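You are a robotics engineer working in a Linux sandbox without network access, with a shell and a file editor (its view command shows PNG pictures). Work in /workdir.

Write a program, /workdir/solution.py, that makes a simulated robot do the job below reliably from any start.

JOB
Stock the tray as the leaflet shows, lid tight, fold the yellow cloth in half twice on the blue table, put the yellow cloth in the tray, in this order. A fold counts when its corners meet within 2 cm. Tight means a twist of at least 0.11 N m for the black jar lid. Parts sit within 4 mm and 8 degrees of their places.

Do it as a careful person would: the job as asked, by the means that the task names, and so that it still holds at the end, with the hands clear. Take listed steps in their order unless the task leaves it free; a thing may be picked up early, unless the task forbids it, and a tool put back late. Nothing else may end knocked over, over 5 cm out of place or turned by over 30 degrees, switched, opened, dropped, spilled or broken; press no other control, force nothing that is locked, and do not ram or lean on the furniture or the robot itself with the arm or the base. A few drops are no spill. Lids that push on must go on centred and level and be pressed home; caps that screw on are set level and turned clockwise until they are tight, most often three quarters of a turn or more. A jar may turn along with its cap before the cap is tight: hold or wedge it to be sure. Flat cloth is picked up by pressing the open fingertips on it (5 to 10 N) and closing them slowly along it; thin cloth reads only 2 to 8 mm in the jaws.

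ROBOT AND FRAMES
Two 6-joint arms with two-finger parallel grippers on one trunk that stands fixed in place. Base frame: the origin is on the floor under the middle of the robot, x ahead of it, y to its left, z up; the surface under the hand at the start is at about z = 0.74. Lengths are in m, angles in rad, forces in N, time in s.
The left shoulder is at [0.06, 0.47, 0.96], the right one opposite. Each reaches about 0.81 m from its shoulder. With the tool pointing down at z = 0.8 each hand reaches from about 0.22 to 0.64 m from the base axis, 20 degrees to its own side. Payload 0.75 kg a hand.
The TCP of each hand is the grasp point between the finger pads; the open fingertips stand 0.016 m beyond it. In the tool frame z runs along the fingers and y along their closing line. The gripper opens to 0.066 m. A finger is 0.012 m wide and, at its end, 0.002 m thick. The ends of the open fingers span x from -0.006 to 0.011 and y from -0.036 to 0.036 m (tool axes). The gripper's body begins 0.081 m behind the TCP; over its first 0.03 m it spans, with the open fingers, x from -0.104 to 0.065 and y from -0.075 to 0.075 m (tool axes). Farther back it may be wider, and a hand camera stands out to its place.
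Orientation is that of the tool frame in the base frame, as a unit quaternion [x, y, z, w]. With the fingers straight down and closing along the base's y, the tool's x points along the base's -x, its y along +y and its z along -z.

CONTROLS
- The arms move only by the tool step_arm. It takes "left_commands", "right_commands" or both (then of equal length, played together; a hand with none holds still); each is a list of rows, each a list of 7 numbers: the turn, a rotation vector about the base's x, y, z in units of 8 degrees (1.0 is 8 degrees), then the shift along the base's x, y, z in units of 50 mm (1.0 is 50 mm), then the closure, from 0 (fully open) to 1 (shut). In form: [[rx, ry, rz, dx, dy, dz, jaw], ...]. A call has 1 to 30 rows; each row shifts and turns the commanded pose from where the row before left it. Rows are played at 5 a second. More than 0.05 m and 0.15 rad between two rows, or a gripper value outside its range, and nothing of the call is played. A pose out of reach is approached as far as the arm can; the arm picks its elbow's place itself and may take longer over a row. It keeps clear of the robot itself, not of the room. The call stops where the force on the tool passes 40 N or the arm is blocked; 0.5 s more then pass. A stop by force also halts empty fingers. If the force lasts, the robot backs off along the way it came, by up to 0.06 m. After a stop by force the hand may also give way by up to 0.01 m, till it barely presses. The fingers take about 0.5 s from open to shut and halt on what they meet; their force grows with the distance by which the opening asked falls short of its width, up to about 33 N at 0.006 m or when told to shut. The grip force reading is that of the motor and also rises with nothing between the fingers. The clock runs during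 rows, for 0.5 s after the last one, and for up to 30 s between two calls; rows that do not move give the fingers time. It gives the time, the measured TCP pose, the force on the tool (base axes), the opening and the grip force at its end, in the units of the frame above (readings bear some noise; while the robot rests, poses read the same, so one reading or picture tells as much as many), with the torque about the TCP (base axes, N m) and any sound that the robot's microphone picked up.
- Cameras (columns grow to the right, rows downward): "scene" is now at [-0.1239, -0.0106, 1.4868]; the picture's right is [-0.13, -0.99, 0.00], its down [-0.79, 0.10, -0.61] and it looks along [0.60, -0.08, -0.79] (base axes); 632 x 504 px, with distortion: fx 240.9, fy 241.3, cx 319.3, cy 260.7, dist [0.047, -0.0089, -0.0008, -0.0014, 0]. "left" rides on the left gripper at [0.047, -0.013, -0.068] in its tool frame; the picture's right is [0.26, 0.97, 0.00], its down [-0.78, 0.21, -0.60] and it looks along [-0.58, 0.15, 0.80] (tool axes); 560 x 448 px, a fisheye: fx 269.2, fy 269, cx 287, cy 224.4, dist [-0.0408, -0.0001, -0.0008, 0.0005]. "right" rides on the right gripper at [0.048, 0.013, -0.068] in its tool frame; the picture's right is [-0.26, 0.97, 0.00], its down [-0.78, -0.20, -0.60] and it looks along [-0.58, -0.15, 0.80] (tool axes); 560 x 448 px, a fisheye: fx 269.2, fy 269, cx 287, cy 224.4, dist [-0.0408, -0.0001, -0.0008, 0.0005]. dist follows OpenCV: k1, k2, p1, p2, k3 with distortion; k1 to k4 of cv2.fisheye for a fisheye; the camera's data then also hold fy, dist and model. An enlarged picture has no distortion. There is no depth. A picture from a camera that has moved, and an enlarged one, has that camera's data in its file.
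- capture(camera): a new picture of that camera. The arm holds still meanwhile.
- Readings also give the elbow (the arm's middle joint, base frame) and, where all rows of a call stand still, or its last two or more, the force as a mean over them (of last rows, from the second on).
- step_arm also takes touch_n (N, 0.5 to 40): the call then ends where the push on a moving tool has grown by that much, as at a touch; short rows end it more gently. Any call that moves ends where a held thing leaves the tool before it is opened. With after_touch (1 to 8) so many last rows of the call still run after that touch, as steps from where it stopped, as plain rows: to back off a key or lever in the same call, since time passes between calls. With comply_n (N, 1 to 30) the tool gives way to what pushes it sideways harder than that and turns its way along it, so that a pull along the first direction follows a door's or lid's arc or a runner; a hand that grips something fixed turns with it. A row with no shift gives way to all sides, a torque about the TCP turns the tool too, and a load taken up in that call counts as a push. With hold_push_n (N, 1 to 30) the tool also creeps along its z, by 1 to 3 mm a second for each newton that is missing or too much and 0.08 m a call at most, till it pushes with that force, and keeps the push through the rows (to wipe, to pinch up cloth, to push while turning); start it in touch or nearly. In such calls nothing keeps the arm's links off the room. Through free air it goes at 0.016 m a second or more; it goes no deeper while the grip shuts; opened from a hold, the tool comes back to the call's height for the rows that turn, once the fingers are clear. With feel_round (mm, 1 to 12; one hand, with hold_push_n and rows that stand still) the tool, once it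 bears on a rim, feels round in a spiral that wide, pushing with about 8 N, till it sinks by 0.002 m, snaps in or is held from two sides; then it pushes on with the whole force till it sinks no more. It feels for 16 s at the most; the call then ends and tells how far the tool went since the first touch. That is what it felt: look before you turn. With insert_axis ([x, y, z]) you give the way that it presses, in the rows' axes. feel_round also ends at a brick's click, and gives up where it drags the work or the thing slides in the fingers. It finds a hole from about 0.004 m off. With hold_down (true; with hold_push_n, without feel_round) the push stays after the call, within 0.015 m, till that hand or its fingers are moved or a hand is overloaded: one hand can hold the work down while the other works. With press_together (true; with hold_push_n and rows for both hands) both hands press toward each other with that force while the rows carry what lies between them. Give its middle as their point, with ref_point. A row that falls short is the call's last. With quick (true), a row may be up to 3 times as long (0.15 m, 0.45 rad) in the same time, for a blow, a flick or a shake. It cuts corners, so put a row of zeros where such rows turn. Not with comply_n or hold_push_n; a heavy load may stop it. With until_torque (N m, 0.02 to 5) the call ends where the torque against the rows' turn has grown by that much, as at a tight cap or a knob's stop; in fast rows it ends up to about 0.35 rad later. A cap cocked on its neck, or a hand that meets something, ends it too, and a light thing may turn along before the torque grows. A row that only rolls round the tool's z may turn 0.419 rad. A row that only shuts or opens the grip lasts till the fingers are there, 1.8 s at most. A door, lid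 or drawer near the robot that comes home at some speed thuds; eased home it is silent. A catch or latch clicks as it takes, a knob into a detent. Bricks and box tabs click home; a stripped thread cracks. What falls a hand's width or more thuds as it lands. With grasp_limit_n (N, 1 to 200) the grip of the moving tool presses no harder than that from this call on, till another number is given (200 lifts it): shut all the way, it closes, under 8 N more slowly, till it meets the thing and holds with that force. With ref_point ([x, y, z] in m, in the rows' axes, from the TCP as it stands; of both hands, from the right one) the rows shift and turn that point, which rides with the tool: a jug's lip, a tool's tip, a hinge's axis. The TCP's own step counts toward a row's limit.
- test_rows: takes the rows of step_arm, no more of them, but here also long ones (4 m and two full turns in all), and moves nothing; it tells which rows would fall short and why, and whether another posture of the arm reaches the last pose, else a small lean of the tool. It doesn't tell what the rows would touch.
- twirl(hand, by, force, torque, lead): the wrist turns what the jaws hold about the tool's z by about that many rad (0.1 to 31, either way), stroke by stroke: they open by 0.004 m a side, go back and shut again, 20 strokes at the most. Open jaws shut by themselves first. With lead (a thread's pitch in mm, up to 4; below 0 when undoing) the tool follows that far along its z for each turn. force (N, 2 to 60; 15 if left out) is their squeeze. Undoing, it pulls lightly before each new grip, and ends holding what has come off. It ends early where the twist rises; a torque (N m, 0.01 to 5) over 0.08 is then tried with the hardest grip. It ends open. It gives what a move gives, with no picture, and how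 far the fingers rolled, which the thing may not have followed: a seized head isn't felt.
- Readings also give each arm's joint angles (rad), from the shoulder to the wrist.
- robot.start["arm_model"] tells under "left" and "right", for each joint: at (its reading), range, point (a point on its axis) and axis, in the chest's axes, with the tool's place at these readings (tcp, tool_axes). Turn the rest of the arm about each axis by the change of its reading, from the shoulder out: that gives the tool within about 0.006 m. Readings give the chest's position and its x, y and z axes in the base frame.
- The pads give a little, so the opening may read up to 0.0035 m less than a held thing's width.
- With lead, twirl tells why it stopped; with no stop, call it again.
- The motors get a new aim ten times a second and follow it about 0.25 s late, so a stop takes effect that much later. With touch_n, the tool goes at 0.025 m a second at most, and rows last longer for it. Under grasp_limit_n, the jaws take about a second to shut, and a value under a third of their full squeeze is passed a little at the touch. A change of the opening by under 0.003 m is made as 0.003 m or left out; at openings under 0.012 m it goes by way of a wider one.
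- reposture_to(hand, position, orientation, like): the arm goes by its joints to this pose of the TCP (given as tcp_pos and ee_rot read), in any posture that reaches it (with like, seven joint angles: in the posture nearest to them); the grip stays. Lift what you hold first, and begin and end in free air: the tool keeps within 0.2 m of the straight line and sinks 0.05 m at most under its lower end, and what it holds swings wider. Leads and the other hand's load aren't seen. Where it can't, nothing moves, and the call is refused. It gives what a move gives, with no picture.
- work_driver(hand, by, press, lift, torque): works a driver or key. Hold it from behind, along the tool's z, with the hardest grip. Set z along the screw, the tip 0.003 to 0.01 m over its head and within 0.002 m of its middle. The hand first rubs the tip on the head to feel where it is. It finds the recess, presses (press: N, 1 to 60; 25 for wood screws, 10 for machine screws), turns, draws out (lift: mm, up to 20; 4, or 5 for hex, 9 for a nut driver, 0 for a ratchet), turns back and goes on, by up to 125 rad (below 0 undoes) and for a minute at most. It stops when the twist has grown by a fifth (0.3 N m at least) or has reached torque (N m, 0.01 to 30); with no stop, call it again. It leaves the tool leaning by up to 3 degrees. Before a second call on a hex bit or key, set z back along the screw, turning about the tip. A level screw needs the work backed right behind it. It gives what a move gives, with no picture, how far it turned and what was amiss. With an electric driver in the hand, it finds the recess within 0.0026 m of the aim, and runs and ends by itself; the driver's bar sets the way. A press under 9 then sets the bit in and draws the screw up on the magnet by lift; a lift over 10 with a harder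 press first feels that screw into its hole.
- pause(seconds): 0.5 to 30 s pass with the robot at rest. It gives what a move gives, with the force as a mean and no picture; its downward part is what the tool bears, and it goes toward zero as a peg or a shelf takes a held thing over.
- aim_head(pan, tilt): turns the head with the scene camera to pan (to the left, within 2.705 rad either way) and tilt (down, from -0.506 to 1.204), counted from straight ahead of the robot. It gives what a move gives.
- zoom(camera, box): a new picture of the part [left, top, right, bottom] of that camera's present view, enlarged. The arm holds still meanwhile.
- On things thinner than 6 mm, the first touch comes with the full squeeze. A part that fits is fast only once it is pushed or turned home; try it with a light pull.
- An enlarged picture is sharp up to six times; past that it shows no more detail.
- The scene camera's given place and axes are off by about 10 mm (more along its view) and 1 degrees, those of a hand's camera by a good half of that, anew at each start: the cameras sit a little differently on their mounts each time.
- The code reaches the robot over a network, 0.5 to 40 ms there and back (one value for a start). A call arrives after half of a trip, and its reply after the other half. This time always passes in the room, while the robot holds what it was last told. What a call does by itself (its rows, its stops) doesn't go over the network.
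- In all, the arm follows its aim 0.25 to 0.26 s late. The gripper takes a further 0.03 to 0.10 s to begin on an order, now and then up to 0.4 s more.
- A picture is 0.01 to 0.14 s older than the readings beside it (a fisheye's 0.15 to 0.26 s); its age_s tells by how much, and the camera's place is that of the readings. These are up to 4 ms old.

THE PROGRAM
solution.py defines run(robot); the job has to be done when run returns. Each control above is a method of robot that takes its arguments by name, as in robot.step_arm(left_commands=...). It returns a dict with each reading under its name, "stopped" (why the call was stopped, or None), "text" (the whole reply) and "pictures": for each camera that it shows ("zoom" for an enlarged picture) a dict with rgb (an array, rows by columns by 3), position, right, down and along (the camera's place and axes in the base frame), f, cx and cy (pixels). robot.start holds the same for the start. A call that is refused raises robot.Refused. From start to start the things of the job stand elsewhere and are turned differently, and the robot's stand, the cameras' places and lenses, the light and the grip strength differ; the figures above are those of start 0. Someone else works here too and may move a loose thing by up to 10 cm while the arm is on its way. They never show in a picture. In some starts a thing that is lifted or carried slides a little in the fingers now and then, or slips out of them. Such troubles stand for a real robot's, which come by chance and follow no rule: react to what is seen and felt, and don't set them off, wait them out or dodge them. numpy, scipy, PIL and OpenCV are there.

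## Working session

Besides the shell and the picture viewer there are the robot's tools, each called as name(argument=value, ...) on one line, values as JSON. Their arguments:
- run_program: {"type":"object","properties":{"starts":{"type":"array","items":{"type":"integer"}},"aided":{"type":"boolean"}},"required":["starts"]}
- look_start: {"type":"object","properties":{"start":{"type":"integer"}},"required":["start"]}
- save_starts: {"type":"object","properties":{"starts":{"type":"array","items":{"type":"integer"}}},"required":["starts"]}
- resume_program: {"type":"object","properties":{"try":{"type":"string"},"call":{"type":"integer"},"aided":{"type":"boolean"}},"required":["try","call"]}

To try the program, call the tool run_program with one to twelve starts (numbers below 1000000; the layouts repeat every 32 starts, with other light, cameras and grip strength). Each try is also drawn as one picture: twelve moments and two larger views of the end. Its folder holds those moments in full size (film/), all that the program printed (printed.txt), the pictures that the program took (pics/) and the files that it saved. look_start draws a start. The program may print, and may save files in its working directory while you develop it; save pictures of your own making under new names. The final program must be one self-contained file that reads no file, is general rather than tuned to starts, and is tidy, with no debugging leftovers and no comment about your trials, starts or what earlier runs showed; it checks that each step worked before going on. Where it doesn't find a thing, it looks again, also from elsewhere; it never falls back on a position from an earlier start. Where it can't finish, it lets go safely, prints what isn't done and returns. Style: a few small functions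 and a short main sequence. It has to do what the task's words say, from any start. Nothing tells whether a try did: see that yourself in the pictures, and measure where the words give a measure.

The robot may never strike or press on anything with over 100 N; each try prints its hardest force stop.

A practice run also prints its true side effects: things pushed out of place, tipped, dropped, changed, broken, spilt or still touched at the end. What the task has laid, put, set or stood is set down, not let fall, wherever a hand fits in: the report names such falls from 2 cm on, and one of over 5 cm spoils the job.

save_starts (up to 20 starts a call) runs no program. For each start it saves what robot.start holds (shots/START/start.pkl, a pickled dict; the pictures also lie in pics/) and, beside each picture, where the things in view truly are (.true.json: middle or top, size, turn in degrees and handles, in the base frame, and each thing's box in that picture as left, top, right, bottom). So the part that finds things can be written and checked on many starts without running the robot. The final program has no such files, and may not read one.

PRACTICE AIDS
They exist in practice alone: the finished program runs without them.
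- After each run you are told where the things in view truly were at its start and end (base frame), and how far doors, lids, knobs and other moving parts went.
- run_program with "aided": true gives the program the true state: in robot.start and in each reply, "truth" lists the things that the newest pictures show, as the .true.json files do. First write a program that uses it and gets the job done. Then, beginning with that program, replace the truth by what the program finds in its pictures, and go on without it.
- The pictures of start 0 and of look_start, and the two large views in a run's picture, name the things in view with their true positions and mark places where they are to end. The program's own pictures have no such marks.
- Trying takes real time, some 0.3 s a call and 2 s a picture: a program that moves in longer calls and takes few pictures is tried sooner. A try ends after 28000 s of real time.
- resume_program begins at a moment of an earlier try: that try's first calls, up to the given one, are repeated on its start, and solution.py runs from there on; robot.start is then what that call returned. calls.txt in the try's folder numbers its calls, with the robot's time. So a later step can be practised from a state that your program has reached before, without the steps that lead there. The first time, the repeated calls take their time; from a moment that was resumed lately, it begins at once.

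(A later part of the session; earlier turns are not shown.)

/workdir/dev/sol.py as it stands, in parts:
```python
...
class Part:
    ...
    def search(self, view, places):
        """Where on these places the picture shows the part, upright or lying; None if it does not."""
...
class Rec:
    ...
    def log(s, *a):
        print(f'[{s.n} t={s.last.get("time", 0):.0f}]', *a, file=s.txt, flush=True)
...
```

View /tmp/m.png

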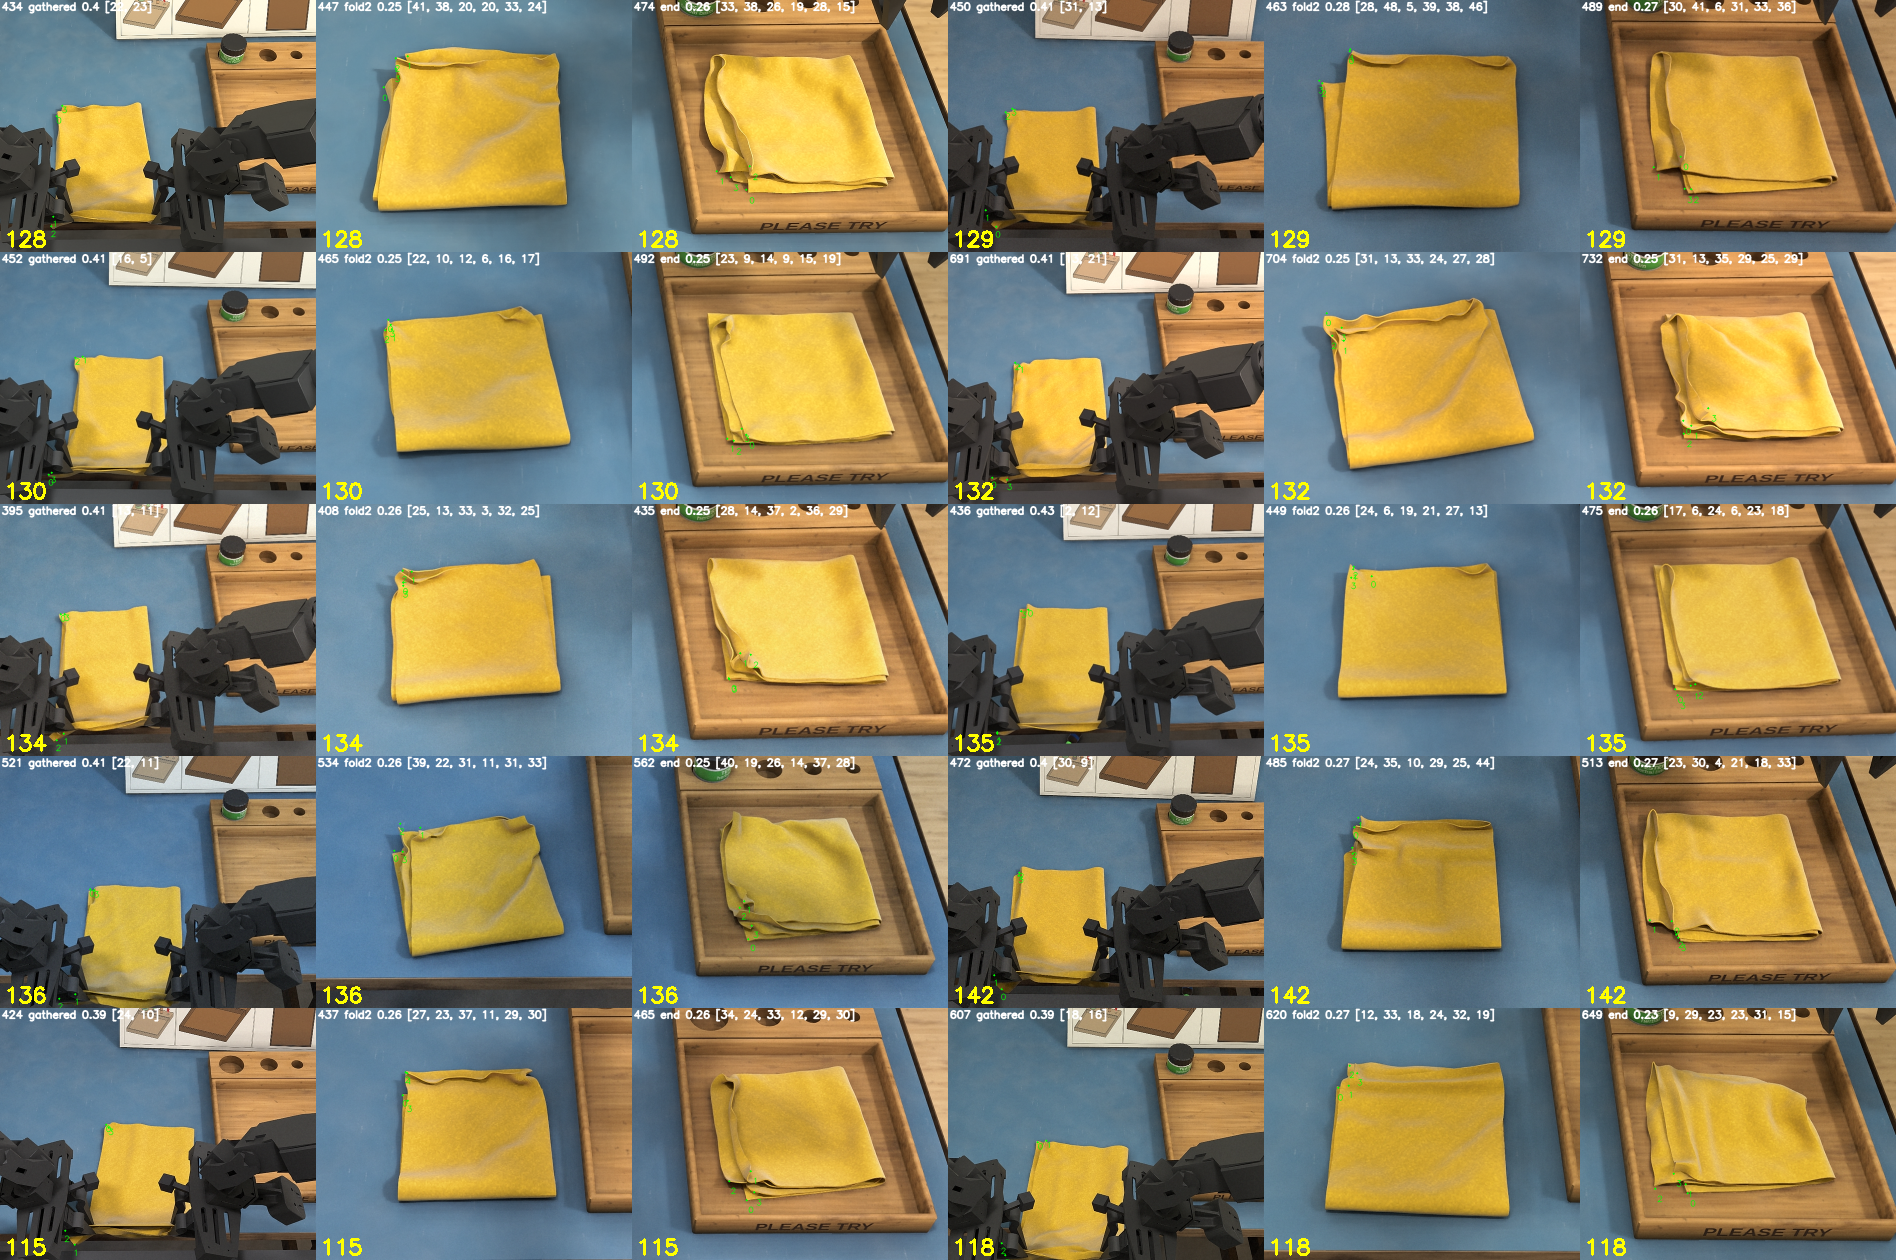

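```bash
cd /workdir; cat > dev/n2.py <<'E'
import re,sys,glob,numpy as np
np.set_printoptions(suppress=True,linewidth=200)
def snaps(f):
    out=[]
    for l in open(f):
        m=re.search(r'\] snap (\w+) \((\[\[.*?\]\]), ([0-9.]+)\) \[.*?\] (.*)',l)
        if m:
            tips={s:np.array(eval(v)) for s,v in re.findall(r"\('(\w+)', array\((\[.*?\])\)",m[4])}
            out.append((m[1],np.array(eval(m[2]))*1000,{k:v*1000 for k,v in tips.items()}))
        m=re.search(r'\] aim (\d) (\[\[.*\]\]) (-?\d+)',l)
        if m: out.append(('aim'+m[1],np.array(eval(m[2]))*1000,{}))
    return out
def worst(c,pairs,d): return round(max(np.linalg.norm((c[i]-c[j])[:d]) for i,j in pairs))
if __name__=='__main__':
  for f in sorted(glob.glob(f'runs/{sys.argv[1]}_start*/log.txt')):
    S=snaps(f); N=[s[0] for s in S]
    if 'fold2' not in N: continue
    last=lambda n,before=None:S[max(i for i,x in enumerate(N[:before]) if x==n)]
    k1=max(i for i,x in enumerate(N) if x=='fold1')
    lay=last('lay')[1]; moving1=set(np.argsort(lay[:,0])[2:]); t=last('turned')[1]; near=set(np.argsort(t[:,0])[:2])
    # layers from the bottom
    order=[({0,1,2,3}-moving1-near).pop(),(moving1-near).pop(),(moving1&near).pop(),(near-moving1).pop()]
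    P=[(i,j) for i in range(4) for j in range(i)]
    print(f.split('/')[1],'order',order)
    t=t[order]; print('   turned far',(t[1]-t[0]).round(),' near',(t[2]-t[3]).round())
    aim=last('aim2')[1][0]
    for n in ('gathered','over','held','fold2'):
        _,c,tips=last(n); c=c[order]; o=np.r_[aim[:2],740]
        print(f'   {n:8s}',' '.join(str((x-o).round().astype(int)).ljust(16) for x in c),' L',(tips['left']-o).round() if tips else '', (worst(c,P,2),worst(c,P,3)) if n=='fold2' else '')
    if 'end' in N: c=last('end')[1][order]; print('   end     ',' '.join(str(np.array([(x-c[0])[1],-(x-c[0])[0],x[2]-746]).round().astype(int)).ljust(16) for x in c),(worst(c,P,2),worst(c,P,3)))
E
python3 dev/n2.py 042
```

```text
042_start115 order [0, np.int64(3), np.int64(2), np.int64(1)]
   turned far [-8. -7.  2.]  near [-1. -3.  7.]
   gathered [2 2 1]          [-6 -3  3]       [-250   34  103] [-261   23   85]  L [-243.    2.   85.] 
   over     [-6  5  1]       [-14  -1   3]    [-61  12  77]    [-78   4  66]     L [-63. -20.  61.] 
   held     [-6  5  1]       [-15   0   2]    [-7  9 27]       [-25  -4  22]     L [ -9. -25.  12.] 
   fold2    [-6  6  1]       [-15   0   3]    [22  4  7]       [ 7  0 24]        L  (37, 37)
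   end      [0 0 1]          [-9 -8  3]       [ 19 -11  20]    [ -2 -16  31]    (28, 34)
042_start118 order [0, np.int64(1), np.int64(2), np.int64(3)]
   turned far [ -2. -16.   8.]  near [ 2. 12.  6.]
   gathered [-3 -1  7]       [ -7 -16  16]    [-238   33   95] [-251   28   87]  L [-253.    3.   83.] 
   over     [-6  1  7]       [-10 -16  16]    [-50   7  69]    [-63   1  66]     L [-67. -21.  62.] 
   held     [-3  2  4]       [-5 -6  7]       [ 5  2 18]       [ -9 -11  17]     L [-10. -27.  11.] 
   fold2    [ 10 -11   4]    [  8 -21  10]    [ 40 -21   1]    [ 25 -29   8]     L  (32, 33)
   end      [0 0 4]          [ 2 -7  9]       [30 -7  1]       [ 12 -18  11]    (31, 31)
042_start128 order [3, np.int64(0), np.int64(1), np.int64(2)]
   turned far [-11.  11. -18.]  near [  1. -16.   9.]
   gathered [-11   0  19]    [-20  11   1]    [-262   -8   96] [-266   -4   75]  L [-260.  -31.   79.] 
   over     [-12   0  19]    [-22  11   1]    [-53   2  78]    [-65   4  60]     L [-56. -24.  64.] 
   held     [4 3 7]          [-12  15   1]    [-4 -1 27]       [-17   0  14]     L [ -6. -27.  14.] 
   fold2    [3 3 9]          [-12  14   1]    [24 -6  1]       [-1  1 29]        L  (41, 41)
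   end      [0 0 5]          [-14  12   1]    [ 11 -10   1]    [-14   2  27]    (33, 38)
042_start129 order [3, np.int64(2), np.int64(1), np.int64(0)]
   turned far [-9. 10.  1.]  near [14. -4. 17.]
   gathered [ 7 -8  9]       [-2  2 10]       [-246    1  110] [-257  -11   84]  L [-243.  -34.   89.] 
   over     [ 7 -8  9]       [-3  2 10]       [-56   5  83]    [-76  -6  62]     L [-61. -30.  62.] 
   held     [ 9 -5  4]       [0 3 4]          [-3  5 34]       [-23  -7  13]     L [ -7. -30.  14.] 
   fold2    [30  1  6]       [26 -2  7]       [ 68 -25   6]    [ 48 -27  26]     L  (48, 48)
   end      [0 0 6]          [-6  1  7]       [ 26 -25   6]    [  4 -23  27]    (41, 41)
042_start130 order [1, np.int64(2), np.int64(3), np.int64(0)]
   turned far [-7. 10. 10.]  near [ 5. -2.  2.]
   gathered [  5 -10   1]    [-3  2  9]       [-265   15   85] [-269   18   86]  L [-261.  -11.   85.] 
   over     [-3 -6  1]       [-13   5   9]    [-68  -1  61]    [-70   3  64]     L [-63. -28.  61.] 
   held     [ 6 -6  1]       [0 0 4]          [-12  -3  16]    [ -2 -10  24]     L [ -6. -30.  13.] 
   fold2    [ 5 -5  1]       [-1  1  7]       [-2 -5 17]       [ 0 -3 22]        L  (8, 22)
   end      [0 0 1]          [-4  6  7]       [-11  -2  16]    [-14   6  18]    (15, 23)
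042_start132 order [2, np.int64(1), np.int64(0), np.int64(3)]
   turned far [ -8. -10.   3.]  near [ 7. -4.  2.]
   gathered [7 0 3]          [-2 -9  5]       [-255    9   81] [-256  -11   76]  L [-248.  -26.   81.] 
   over     [0 3 3]          [-8 -8  5]       [-69   5  67]    [-72 -17  61]     L [-62. -30.  60.] 
   held     [8 1 1]          [ 0 -9  2]       [-14   3  24]    [-15 -20  16]     L [ -6. -30.  14.] 
   fold2    [7 2 1]          [ 0 -9  2]       [13  5 27]       [ -6 -10  29]     L  (24, 33)
   end      [0 0 3]          [ -9 -10   2]    [ 5  1 27]       [-21 -12  28]    (29, 35)
042_start134 order [3, np.int64(0), np.int64(1), np.int64(2)]
   turned far [-6.  6.  8.]  near [  2. -15.   3.]
   gathered [ 4 -7  1]       [-2 -1  8]       [-263  -29   79] [-272  -20   79]  L [-254.  -40.   78.] 
   over     [ 3 -7  1]       [-2 -1  8]       [-69 -18  67]    [-77 -13  71]     L [-61. -29.  63.] 
   held     [ 9 -5  1]       [11 -6  5]       [-12 -19  17]    [-16 -15  26]     L [ -4. -29.  13.] 
   fold2    [ 8 -5  1]       [11 -5  2]       [  8 -16  24]    [ 2 -8 33]        L  (11, 33)
   end      [0 0 1]          [1 0 3]          [ -9 -14  25]    [-16  -6  34]    (18, 37)
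042_start135 order [3, np.int64(0), np.int64(1), np.int64(2)]
   turned far [  2. -12.   3.]  near [  5. -11.  -2.]
   gathered [-2  0  2]       [ -1 -12   5]    [-276   10   92] [-278   10   91]  L [-267.  -17.   83.] 
   over     [-4  1  2]       [ -3 -11   5]    [-66  -1  73]    [-69  -1  75]     L [-62. -26.  63.] 
   held     [-2  2  3]       [  1 -20   3]    [-12  -1  22]    [-14  -4  26]     L [ -8. -26.  10.] 
   fold2    [16  5  4]       [ 19 -16   2]    [17  2 17]       [15  1 23]        L  (21, 27)
   end      [0 0 2]          [ 2 -5  5]       [-10  -1  17]    [-13   1  22]    (16, 24)
042_start136 order [0, np.int64(3), np.int64(2), np.int64(1)]
   turned far [-7. -8.  4.]  near [ -4.  15. -10.]
   gathered [7 1 1]          [ 1 -7  6]       [-246   16   94] [-238   -4   91]  L [-240.  -18.   82.] 
   over     [1 2 1]          [-5 -6  6]       [-66   5  77]    [-58 -13  71]     L [-63. -26.  64.] 
   held     [0 5 1]          [-3 -4  4]       [-5  3 29]       [ -2 -16  21]     L [ -6. -29.  14.] 
   fold2    [0 6 1]          [-3 -4  3]       [22 -1 21]       [ 20 -23  17]     L  (35, 39)
   end      [0 0 1]          [ -3 -10  11]    [ 11 -20  30]    [  3 -35  21]    (35, 40)
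042_start142 order [3, np.int64(2), np.int64(1), np.int64(0)]
   turned far [10.  2. -2.]  near [9. 0. 2.]
   gathered [-20   6   5]    [-11   6   3]    [-261   17  104] [-267   10   75]  L [-256.  -15.   82.] 
   over     [-21   6   5]    [-12   7   3]    [-61   8  81]    [-77   1  58]     L [-63. -27.  60.] 
   held     [-22   6   3]    [-11   7   2]    [-9  8 33]       [-23  -1  16]     L [ -9. -27.  11.] 
   fold2    [-21   6   5]    [-11   7   3]    [21  1 16]       [-1  4 26]        L  (42, 44)
   end      [0 0 4]          [ 2 -3  5]       [ 28 -16  12]    [ 8 -9 21]       (32, 33)
```

```bash
cd /workdir; ls -lt exp | head -20; cat exp/iron.py exp/twopress.py exp/gentle.py exp/crease.py | cut -c1-220
```

```text
total 80
-rw-r--r-- 1 agent agent 1116 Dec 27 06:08 both.py
-rw-r--r-- 1 agent agent  299 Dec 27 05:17 full.py
-rw-r--r-- 1 agent agent 2706 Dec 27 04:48 lid.py
-rw-r--r-- 1 agent agent 2735 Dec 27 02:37 fold3.py
-rw-r--r-- 1 agent agent 5527 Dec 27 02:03 cloth5.py
-rw-r--r-- 1 agent agent  884 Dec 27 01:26 cloth4.py
-rw-r--r-- 1 agent agent  855 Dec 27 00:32 cloth3.py
-rw-r--r-- 1 agent agent 2161 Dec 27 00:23 lay.py
-rw-r--r-- 1 agent agent 1500 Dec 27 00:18 gentle.py
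-rw-r--r-- 1 agent agent 1049 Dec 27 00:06 iron.py
-rw-r--r-- 1 agent agent  101 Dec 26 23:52 fold2.py
-rw-r--r-- 1 agent agent  578 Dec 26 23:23 cloth2.py
-rw-r--r-- 1 agent agent  506 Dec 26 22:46 twopress.py
-rw-r--r-- 1 agent agent 1603 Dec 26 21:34 crease.py
-rw-r--r-- 1 agent agent  835 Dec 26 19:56 fold1.py
-rw-r--r-- 1 agent agent 1680 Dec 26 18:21 cloth1.py
-rw-r--r-- 1 agent agent 1096 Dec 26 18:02 stock.py
-rw-r--r-- 1 agent agent  432 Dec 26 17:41 survey.py
-rw-r--r-- 1 agent agent 1146 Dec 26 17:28 cal.py
VARIANT={'limit':4000}
def shot(b,k,name):
    b.left.move(raised(b.left.pose,0.0)); c=np.array(truth('yellow cloth')['own_corners'])[k]
    v=b.look(c,0.07); draw('snap',v.rgb); trace(name,cloth_truth())
def run(robot):
    b=resumed(robot); b.park(); see_cloth(b); arm=b.left
    for k in (1,0):
        cs=np.array(truth('yellow cloth')['own_corners']); c=cs[k]; out=unit(level(c)-level(cs.mean(0)))
        shot(b,k,'before')
        arm.closure=1.0
        hd=bearing(out)+180 if k==1 else bearing(out)
        hd=wrapped(hd)
        pose=lambda far,z: reaching(arm,tool(level(c+far*out,z),hd))
        b.travel(arm,arm.within_reach(pose(-0.012,0.06))); arm.lower(pose(-0.012,0.004)); arm.press(10,arm.rest(10)); arm.move(pose(-0.012,0.05),pose(-0.012,0.2)); b.park(arm)
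        shot(b,k,'pressed')
        b.travel(arm,arm.within_reach(pose(-0.05,0.06))); arm.move(pose(-0.05,0.02)); arm.move(pose(-0.05,0.006),speed=0.05); arm.move(pose(0.02,0.005),speed=0.05);  arm.move(pose(0.02,0.05),pose(0,0.2)); b.park(arm)
        shot(b,k,'stroked')
VARIANT={}
def run(robot):
    robot=Rec(robot); b=Bench(robot)
    together({b.left:[tool((0.3,0.2,0.80),0,20)], b.right:[tool((0.3,-0.06,0.785),0,0)]})
    for k in range(3):
        try:
            rows=[[0,0,0,0,0,0,0.3]]*5 if k<2 else [[0,0,0,0,0.08,0,c] for c in (0.45,0.6,0.75,0.9,1)]+[[0,0,0,0,0,0,1]]*3
            r=robot.step_arm(left_commands=rows,right_commands=rows,hold_push_n=7,insert_axis=[0,0,-1])
            print(r['text'][:900])
        except robot.Refused as e: print('refused',e)
VARIANT={'limit':4000}
def shot(b,k,name):
    b.left.play(b.left.rest()); c=np.array(truth('yellow cloth')['own_corners'])[k]
    v=b.look(c,0.07); draw('snap',v.rgb); trace(name,cloth_truth())
def sweep2(arm,pick,end):
    down=arm.way(-UP).tolist()
    arm.play(arm.rest(5),hold_push_n=7,insert_axis=down)
    step=arm.nudge(-pick.spot.out*(arm.width/2+0.004)/6)[:6]
    closures,arm.closure,arm.drive[1]=np.linspace(arm.closure,end,7)[1:],end,1
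    arm.play([step+[float(c)] for c in closures]+arm.rest(3),hold_push_n=7,insert_axis=down)
    trace('swept',arm.width,arm.reply[arm.side+'_grip_force'])
def run(robot):
    b=resumed(robot); b.park(); o=see_cloth(b); arm=b.right
    shot(b,2,'before')
    tip=min(o.tips(),key=lambda t:length(t.at-o.corners[3]))
    spot=min(o.spots(tip),key=lambda s:s.out[0]); pick=best_pinching(b,arm,[spot])
    for end in (1-0.006/OPEN,1-0.003/OPEN,1.0):
        arm.closure=1-pick.span/OPEN
        b.travel(arm,raised(pick.pose,0.03)); arm.lower(raised(pick.pose,0.005)); sweep2(arm,pick,end)
        arm.move(shifted(pick.pose,(0.03,0.03,0.09))); arm.play(arm.rest(30)); b.look(); trace('lifted',arm.width,arm.reply[arm.side+'_grip_force'],cloth_truth()); arm.play(arm.rest(30))
        arm.move(shifted(pick.pose,(-0.005,0,0.01)),speed=0.1); release(arm); b.park(arm); shot(b,2,'after')
        o=see_cloth(b); tip=min(o.tips(),key=lambda t:length(t.at-o.corners[3]))
        spot=min(o.spots(tip),key=lambda s:s.out[0]); pick=best_pinching(b,arm,[spot])
VARIANT={}
def corners(): return np.array(truth('yellow cloth')['own_corners'])
def shot(b,name,at,r=0.06):
    v=b.look(np.array(at),r); img=np.uint8(v.rgb).copy()
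    cv2.putText(img,f'{REC.n} {name}',(3,25),0,0.8,(255,255,255),2,cv2.LINE_AA); draw('snap',img)
    trace('shot',name,np.round(corners()*1000).astype(int).tolist())
def poke(b,arm,at,heading,force=8):
    arm.closure=1.0
    pose=tool(level(at),heading)@frame(-TIPS)
    arm.move(raised(pose,0.035)); arm.move(raised(pose,0.006),speed=0.08); arm.press(force); arm.move(raised(pose,0.035))
def run(robot):
    b=resumed(robot); L,R=b.arms
    release(L); b.park()
    o=see_cloth(b); c=corners(); mid=c.mean(0)
    shot(b,'c1 before',c[1]); shot(b,'c0 before',c[0])
    b.travel(R,tool(level(c[1],0.06),0))
    inward=unit((mid-c[1])*[1,1,0])
    poke(b,R,c[1]+0.008*inward,0); b.park(R); shot(b,'c1 poked tip',c[1])
    b.travel(R,tool(level(c[1],0.06),0))
    for d in (0.018,0.03): poke(b,R,c[1]+d*inward,0,15)
    b.park(R); shot(b,'c1 poked more',c[1])
    # fresh places on the near edge
    o=see_cloth(b); end=o.end(-b.desk[:3,0],0.06); out=end.pose[:3,0]
    for arm,y,bite,wait in ((L,-0.148,0.016,0),(L,-0.07,0.022,0),(R,0.0,0.032,0),(R,0.07,0.012,0)):
        BITES[1]=bite
        o=see_cloth(b); end=o.end(-b.desk[:3,0],0.06); out=end.pose[:3,0]
        at=apply(end.pose,(0,y,0)); ok=pinch(b,arm,o.spot(at,out))
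        arm.move(raised(arm.pose,0.03)); trace('held',bite,arm.width)
        arm.move(raised(arm.pose,-0.043),speed=0.08)
        release(arm); b.park(arm); shot(b,f'bite {bite}',at)
    shot(b,'all',mid,0.2)
```

```bash
cd /workdir; for r in $(ls runs | cut -d_ -f1 | sort -u | tail -26); do echo "$r: $(ls -d runs/${r}_* | wc -l) $(cat runs/${r}_*/log.txt 2>/dev/null | grep -oE '\] snap \w+' | sort | uniq -c | awk '{printf "%s:%s ",$4,$1}') $(stat -c %y $(ls -d runs/${r}_* | head -1) | cut -c12-16)"; done; ls runs/042_start128 | grep -v "^p0\|snap" | head -30
```

```text
017: 1 end:1 fold1:2 fold2:2 hang:1  20:13
018: 1 end:1 fold1:2 fold2:2 hang:1  20:28
019: 1  20:39
020: 12 end:8 fold1:11 fold2:9 hang:8 held:20 lay:118 spread:85  21:08
021: 1  21:47
022: 12 end:1 fold1:6 fold2:2 hang:1 held:19 lay:114 spread:96  22:21
023: 1  22:47
024: 12 end:3 fold1:9 fold2:3 hang:6 held:27 lay:84 spread:70  23:04
025: 12 end:1 fold1:1 fold2:1 gathered:2 hang:2 held:12 spread:107  23:46
026: 1  00:02
027: 1 fold2:1 gathered:1 hang:1  00:05
028: 1  00:16
029: 1  00:21
030: 1  00:25
031: 12 end:3 fold1:14 fold2:10 gathered:14 held:24 lay:25 rubbed:16 spread:151 trouble:18  01:09
032: 12 creased:6 end:6 fold1:11 fold2:7 gathered:11 held:18 lay:20 lifted:11 patted:7 spread:61 trouble:7 turned:11  01:41
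033: 12 end:6 fold1:9 fold2:6 gathered:9 held:15 lay:18 patted:6 spread:73 stow1:6 stow2:18 trouble:8 turned:9  02:21
034: 1 end:1 fold2:1 gathered:1 held:1 lay:1 stow1:1 stow2:3 turned:1  03:08
035: 1 end:1 fold2:1 gathered:1 held:1 lay:1 stow1:1 stow2:3 turned:1  03:19
036: 1 end:1 fold2:1 gathered:1 held:1 lay:1 stow1:1 stow2:3 turned:1  03:30
037: 1 end:1 fold2:1 gathered:1 held:1 lay:1 stow1:1 stow2:3 turned:1  03:46
038: 1 end:1 fold2:1 gathered:1 held:1 lay:1 stow1:1 stow2:3 turned:1  03:51
039: 12 end:6 fold1:8 fold2:6 gathered:8 held:14 lay:16 spread:68 stow1:6 trouble:5 turned:8  04:28
040: 12  05:01
041: 12 end:8 fold1:8 fold2:8 gathered:8 held:16 lay:16 spread:48 stow1:8 turned:8  05:48
042: 12 end:10 fold1:10 fold2:10 gathered:10 held:20 lay:10 over:20 spread:97 stow1:10 trouble:1 turned:10  06:40
0046_step.state
0123_lid.state
0231_cloth.state
0402_turned.state
0452_fold2.state
calls.txt
film
film.png
log.pkl
log.txt
pics
printed.txt
solution.py
```

```bash
cd /workdir; for r in 021 028 029 030; do echo "== $r"; grep -hE "\] (shot|before|pressed|stroked|after|lifted|swept)" runs/${r}_*/log.txt | cut -c1-170; done; echo; cat > dev/f41.py <<'E'
from n2 import *
for run in sys.argv[1:]:
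  for f in sorted(glob.glob(f'runs/{run}_start*/log.txt')):
    S=snaps(f); N=[s[0] for s in S]
    if 'end' not in N: continue
    last=lambda n:S[max(i for i,x in enumerate(N) if x==n)]
    P=[(i,j) for i in range(4) for j in range(i)]
    c=last('fold1')[1]; p=sorted(P,key=lambda p:np.linalg.norm(c[p[0]]-c[p[1]]))[:2]
    print(f.split('/')[1],'fold1',(worst(c,p,2),worst(c,p,3)),[(worst(last(n)[1],P,2),worst(last(n)[1],P,3)) for n in('fold2','end')],np.sort(last('fold2')[1][:,2]-740).round())
E
python3 dev/f41.py 039 041 042; ls runs/028*/*snap.png
```

```text
== 021
[143 t=217] shot c1 before [[609, -119, 753], [305, -121, 755], [300, 192, 741], [609, 188, 741]]
[144 t=217] shot c0 before [[609, -119, 753], [305, -121, 755], [300, 192, 741], [609, 188, 741]]
[151 t=229] shot c1 poked tip [[609, -119, 753], [304, -123, 752], [300, 192, 741], [609, 188, 741]]
[162 t=243] shot c1 poked more [[609, -119, 753], [304, -122, 751], [300, 192, 741], [609, 188, 741]]
[182 t=266] shot bite 0.016 [[601, -115, 753], [296, -100, 751], [299, 194, 754], [596, 199, 741]]
[202 t=291] shot bite 0.022 [[597, -115, 753], [295, -80, 751], [294, 188, 753], [597, 198, 741]]
[221 t=315] shot bite 0.032 [[596, -116, 753], [297, -67, 752], [291, 192, 747], [598, 198, 741]]
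[239 t=338] shot bite 0.012 [[596, -116, 753], [297, -66, 753], [291, 192, 748], [598, 198, 741]]
[240 t=338] shot all [[596, -116, 753], [297, -66, 753], [291, 192, 748], [598, 198, 741]]
== 028
[181 t=262] before ([[0.694, 0.167, 0.757], [0.395, 0.208, 0.753], [0.35, -0.102, 0.741], [0.663, -0.129, 0.748]], 0.97)
[193 t=277] pressed ([[0.694, 0.168, 0.757], [0.391, 0.202, 0.748], [0.35, -0.102, 0.741], [0.663, -0.129, 0.748]], 0.97)
[201 t=289] stroked ([[0.694, 0.169, 0.757], [0.385, 0.208, 0.747], [0.35, -0.101, 0.741], [0.663, -0.129, 0.748]], 0.98)
[203 t=290] before ([[0.694, 0.169, 0.757], [0.385, 0.208, 0.747], [0.35, -0.101, 0.741], [0.663, -0.129, 0.748]], 0.98)
[215 t=307] pressed ([[0.695, 0.169, 0.755], [0.389, 0.209, 0.747], [0.35, -0.1, 0.741], [0.663, -0.13, 0.748]], 0.98)
[223 t=320] stroked ([[0.714, 0.183, 0.754], [0.405, 0.22, 0.747], [0.366, -0.087, 0.741], [0.678, -0.121, 0.748]], 0.99)
== 029
[181 t=262] before ([[0.694, 0.167, 0.757], [0.395, 0.208, 0.753], [0.35, -0.102, 0.741], [0.663, -0.129, 0.748]], 0.97)
[188 t=273] swept 0.0062 0.1
[191 t=281] lifted 0.0065 0.1 ([[0.693, 0.169, 0.757], [0.392, 0.206, 0.753], [0.352, -0.102, 0.741], [0.661, -0.131, 0.748]], 0.97)
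[197 t=296] after ([[0.693, 0.169, 0.757], [0.392, 0.206, 0.753], [0.352, -0.102, 0.741], [0.661, -0.131, 0.748]], 0.97)
[205 t=309] swept 0.0019 16.7
[208 t=318] lifted 0.0037 0.1 ([[0.689, 0.168, 0.757], [0.387, 0.2, 0.753], [0.345, -0.101, 0.744], [0.653, -0.135, 0.748]], 0.96)
[214 t=332] after ([[0.689, 0.168, 0.757], [0.387, 0.2, 0.753], [0.345, -0.102, 0.744], [0.653, -0.135, 0.748]], 0.97)
[222 t=344] swept 0.0047 3.0
[225 t=352] lifted 0.0019 19.7 ([[0.688, 0.166, 0.757], [0.387, 0.201, 0.753], [0.388, -0.084, 0.841], [0.647, -0.138, 0.748]], 0.9)
[231 t=366] after ([[0.682, 0.16, 0.757], [0.381, 0.199, 0.753], [0.335, -0.105, 0.747], [0.641, -0.142, 0.748]], 0.97)
== 030

039_start66 fold1 (13, 16) [(32, 36), (28, 31)] [ 1.  5. 11. 19.]
039_start67 fold1 (10, 15) [(12, 19), (17, 21)] [ 1. 13. 15. 17.]
039_start76 fold1 (13, 13) [(13, 29), (25, 30)] [ 1.  2. 10. 29.]
039_start82 fold1 (9, 17) [(19, 27), (13, 21)] [ 1. 13. 18. 21.]
039_start85 fold1 (5, 14) [(16, 25), (11, 22)] [ 1.  5.  8. 25.]
039_start91 fold1 (7, 11) [(15, 22), (19, 23)] [ 1. 11. 17. 18.]
041_start128 fold1 (11, 19) [(44, 44), (44, 44)] [ 1.  1.  5. 26.]
041_start129 fold1 (15, 16) [(23, 24), (29, 29)] [ 1.  6. 11. 13.]
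041_start130 fold1 (3, 13) [(20, 23), (20, 22)] [ 1.  1.  8. 12.]
041_start132 fold1 (4, 7) [(17, 18), (21, 22)] [1. 1. 6. 9.]
041_start134 fold1 (12, 18) [(13, 18), (8, 18)] [ 1. 12. 14. 15.]
041_start135 fold1 (9, 10) [(24, 24), (32, 32)] [2. 4. 4. 8.]
041_start137 fold1 (13, 14) [(18, 22), (21, 22)] [ 4.  4.  8. 16.]
041_start141 fold1 (18, 18) [(32, 34), (36, 37)] [ 5.  6. 12. 23.]
042_start115 fold1 (10, 10) [(37, 37), (28, 34)] [ 1.  3.  7. 24.]
042_start118 fold1 (15, 17) [(32, 33), (31, 31)] [ 1.  4.  8. 10.]
042_start128 fold1 (19, 23) [(41, 41), (33, 38)] [ 1.  1.  9. 29.]
042_start129 fold1 (14, 22) [(48, 48), (41, 41)] [ 6.  6.  7. 26.]
042_start130 fold1 (13, 16) [(8, 22), (15, 23)] [ 1.  7. 17. 22.]
042_start132 fold1 (13, 14) [(24, 33), (29, 35)] [ 1.  2. 27. 29.]
042_start134 fold1 (14, 14) [(11, 33), (18, 37)] [ 1.  2. 24. 33.]
042_start135 fold1 (16, 16) [(21, 27), (16, 24)] [ 2.  4. 17. 23.]
042_start136 fold1 (14, 16) [(35, 39), (35, 40)] [ 1.  3. 17. 21.]
042_start142 fold1 (9, 9) [(42, 44), (32, 33)] [ 3.  5. 16. 26.]
runs/028_start22/0181_snap.png
runs/028_start22/0193_snap.png
runs/028_start22/0201_snap.png
runs/028_start22/0203_snap.png
runs/028_start22/0215_snap.png
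runs/028_start22/0223_snap.png
```

```bash
cd /workdir; cat > dev/p2.py <<'E'
from n2 import *
import cv2
def line(l):
    m=re.search(r'\[(\d+) t.*pinch (\w+) \[(.*?)\] (-?\d+) \[(.*?)\] width ([0-9.]+) (\d) tips \[(.*?)\] truth \((\[\[.*?\]\])',l)
    return m and (int(m[1]),m[2],np.array(m[3].split(),float)*1000,float(m[6])*1000,int(m[7]),np.array(m[8].split(),float)*1000,np.array(eval(m[9]))*1000)
ims=[]
for run in sys.argv[1:]:
  for f in sorted(glob.glob(f'runs/{run}_start*/log.txt')):
    L=open(f).read().split('\n'); S=snaps(f); N=[s[0] for s in S]
    if 'end' not in N: continue
    last=lambda n:S[max(i for i,x in enumerate(N) if x==n)]
    t=last('turned')[1]; k=max(i for i,l in enumerate(L) if 'snap turned' in l)
    lay=[s for s in S[:max(i for i,x in enumerate(N) if x=='fold1')] if s[0]=='lay'][-1][1]; moving1=set(np.argsort(lay[:,0])[2:]); near=set(np.argsort(t[:,0])[:2])
    top,bot=(moving1&near).pop(),(near-moving1).pop()
    P=[p for p in map(line,L[k:]) if p and p[1]=='left']; p=P[-1]; c=last('fold2')[1]
    print(f.split('/')[1],len(P),'w',p[3],'before: top',(t[top]-p[2]).round(),'bot',(t[bot]-p[2]).round(),'| held top',(p[6][top]-p[5]).round(),'bot',(p[6][bot]-p[5]).round(),'| tips',(p[5]-p[2]).round()[:2],'| final top-bot',(c[top]-c[bot]).round())
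    im=cv2.imread(f.replace('log.txt',f'p{p[0]:04d}_left.png'))[130:400,150:430]; im=cv2.resize(im,None,fx=1.3,fy=1.3); cv2.putText(im,f.split('/')[1][:3]+' '+f.split('start')[1][:3],(5,20),0,0.6,(0,0,255),2); ims.append(im)
while len(ims)%6: ims.append(ims[0]*0)
cv2.imwrite('/tmp/m.png',np.vstack([np.hstack(ims[i:i+6]) for i in range(0,len(ims),6)]))
E
python3 dev/p2.py 041 042
```

```text
041_start128 1 w 2.6 before: top [ 5. 25. 15.] bot [ 1. 30. -2.] | held top [-2. 17. 26.] bot [-10.  24.  12.] | tips [46.  2.] | final top-bot [ -6. -12.  25.]
041_start129 1 w 3.8 before: top [ 7. 32.  1.] bot [ 6. 34. -2.] | held top [-15.  28.   3.] bot [-11.  33.  -1.] | tips [44.  4.] | final top-bot [-7.  1.  7.]
041_start130 1 w 2.2 before: top [ 4. 34.  6.] bot [ 2. 30.  0.] | held top [-8. 33.  7.] bot [-8. 27.  4.] | tips [46.  5.] | final top-bot [0. 4. 4.]
041_start132 1 w 4.6 before: top [ 7. 27.  4.] bot [ 3. 30. -2.] | held top [-6. 26.  5.] bot [-6. 29. -3.] | tips [44.  6.] | final top-bot [-3. -1.  3.]
041_start134 1 w 2.6 before: top [10. 24. 11.] bot [ 4. 18. -1.] | held top [-0. 26. 11.] bot [-6. 21. 10.] | tips [44.  5.] | final top-bot [0. 5. 1.]
041_start135 1 w 2.2 before: top [ 1. 20. -1.] bot [-4. 28. -3.] | held top [-12.  21.   3.] bot [-10.  25.  -1.] | tips [50.  5.] | final top-bot [-3.  1.  4.]
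041_start137 1 w 3.4 before: top [12. 14.  1.] bot [-1. 18. -3.] | held top [-5. 10. 11.] bot [-5. 15.  2.] | tips [44.  5.] | final top-bot [-6. -6.  8.]
041_start141 1 w 2.5 before: top [11. 26.  2.] bot [ 4. 26. -3.] | held top [ 4. 13. 24.] bot [-8. 17.  9.] | tips [29.  3.] | final top-bot [ 2.  7. 18.]
042_start115 1 w 2.4 before: top [ 0. 25.  4.] bot [ 1. 28. -3.] | held top [-15.  27.  20.] bot [-21.  19.   5.] | tips [45.  7.] | final top-bot [ 15.   4. -17.]
042_start118 1 w 2.8 before: top [ 6. 35. 15.] bot [ 4. 23.  9.] | held top [ 6. 22. 25.] bot [-6. 16. 15.] | tips [42.  2.] | final top-bot [15.  8. -7.]
042_start128 1 w 4.2 before: top [ 4. 16. 14.] bot [ 3. 32.  5.] | held top [-6. 16. 21.] bot [-8. 28.  1.] | tips [46.  7.] | final top-bot [ 25.  -7. -28.]
042_start129 1 w 2.8 before: top [17. 29. 14.] bot [ 3. 33. -3.] | held top [-9. 28. 28.] bot [-13.  26.  -2.] | tips [45.  4.] | final top-bot [ 20.   2. -20.]
042_start130 1 w 2.2 before: top [ 7. 26. -1.] bot [ 2. 28. -3.] | held top [-6. 26.  7.] bot [-10.  28.   8.] | tips [43.  4.] | final top-bot [-2. -2. -5.]
042_start132 1 w 3.4 before: top [11. 24. -1.] bot [ 4. 28. -3.] | held top [-8. 32.  6.] bot [-7. 19. -4.] | tips [48.  8.] | final top-bot [19. 15. -2.]
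042_start134 1 w 3.8 before: top [ 4. 13.  0.] bot [ 2. 28. -3.] | held top [-8.  8.  4.] bot [-16.  20.  -2.] | tips [48.  8.] | final top-bot [ 6. -8. -9.]
042_start135 1 w 2.9 before: top [ 0. 19.  0.] bot [-5. 30.  2.] | held top [-12.  24.  12.] bot [-14.  24.  12.] | tips [44.  4.] | final top-bot [ 2.  1. -6.]
042_start136 1 w 2.7 before: top [ 8. 21. -2.] bot [12.  6.  8.] | held top [-9. 32. 12.] bot [-0. 11. 12.] | tips [45.  1.] | final top-bot [ 2. 22.  4.]
042_start142 1 w 2.5 before: top [ 7. 32. -1.] bot [-2. 32. -3.] | held top [-17.  24.  22.] bot [-15.  26.  -0.] | tips [45.  5.] | final top-bot [ 22.  -3. -10.]
```

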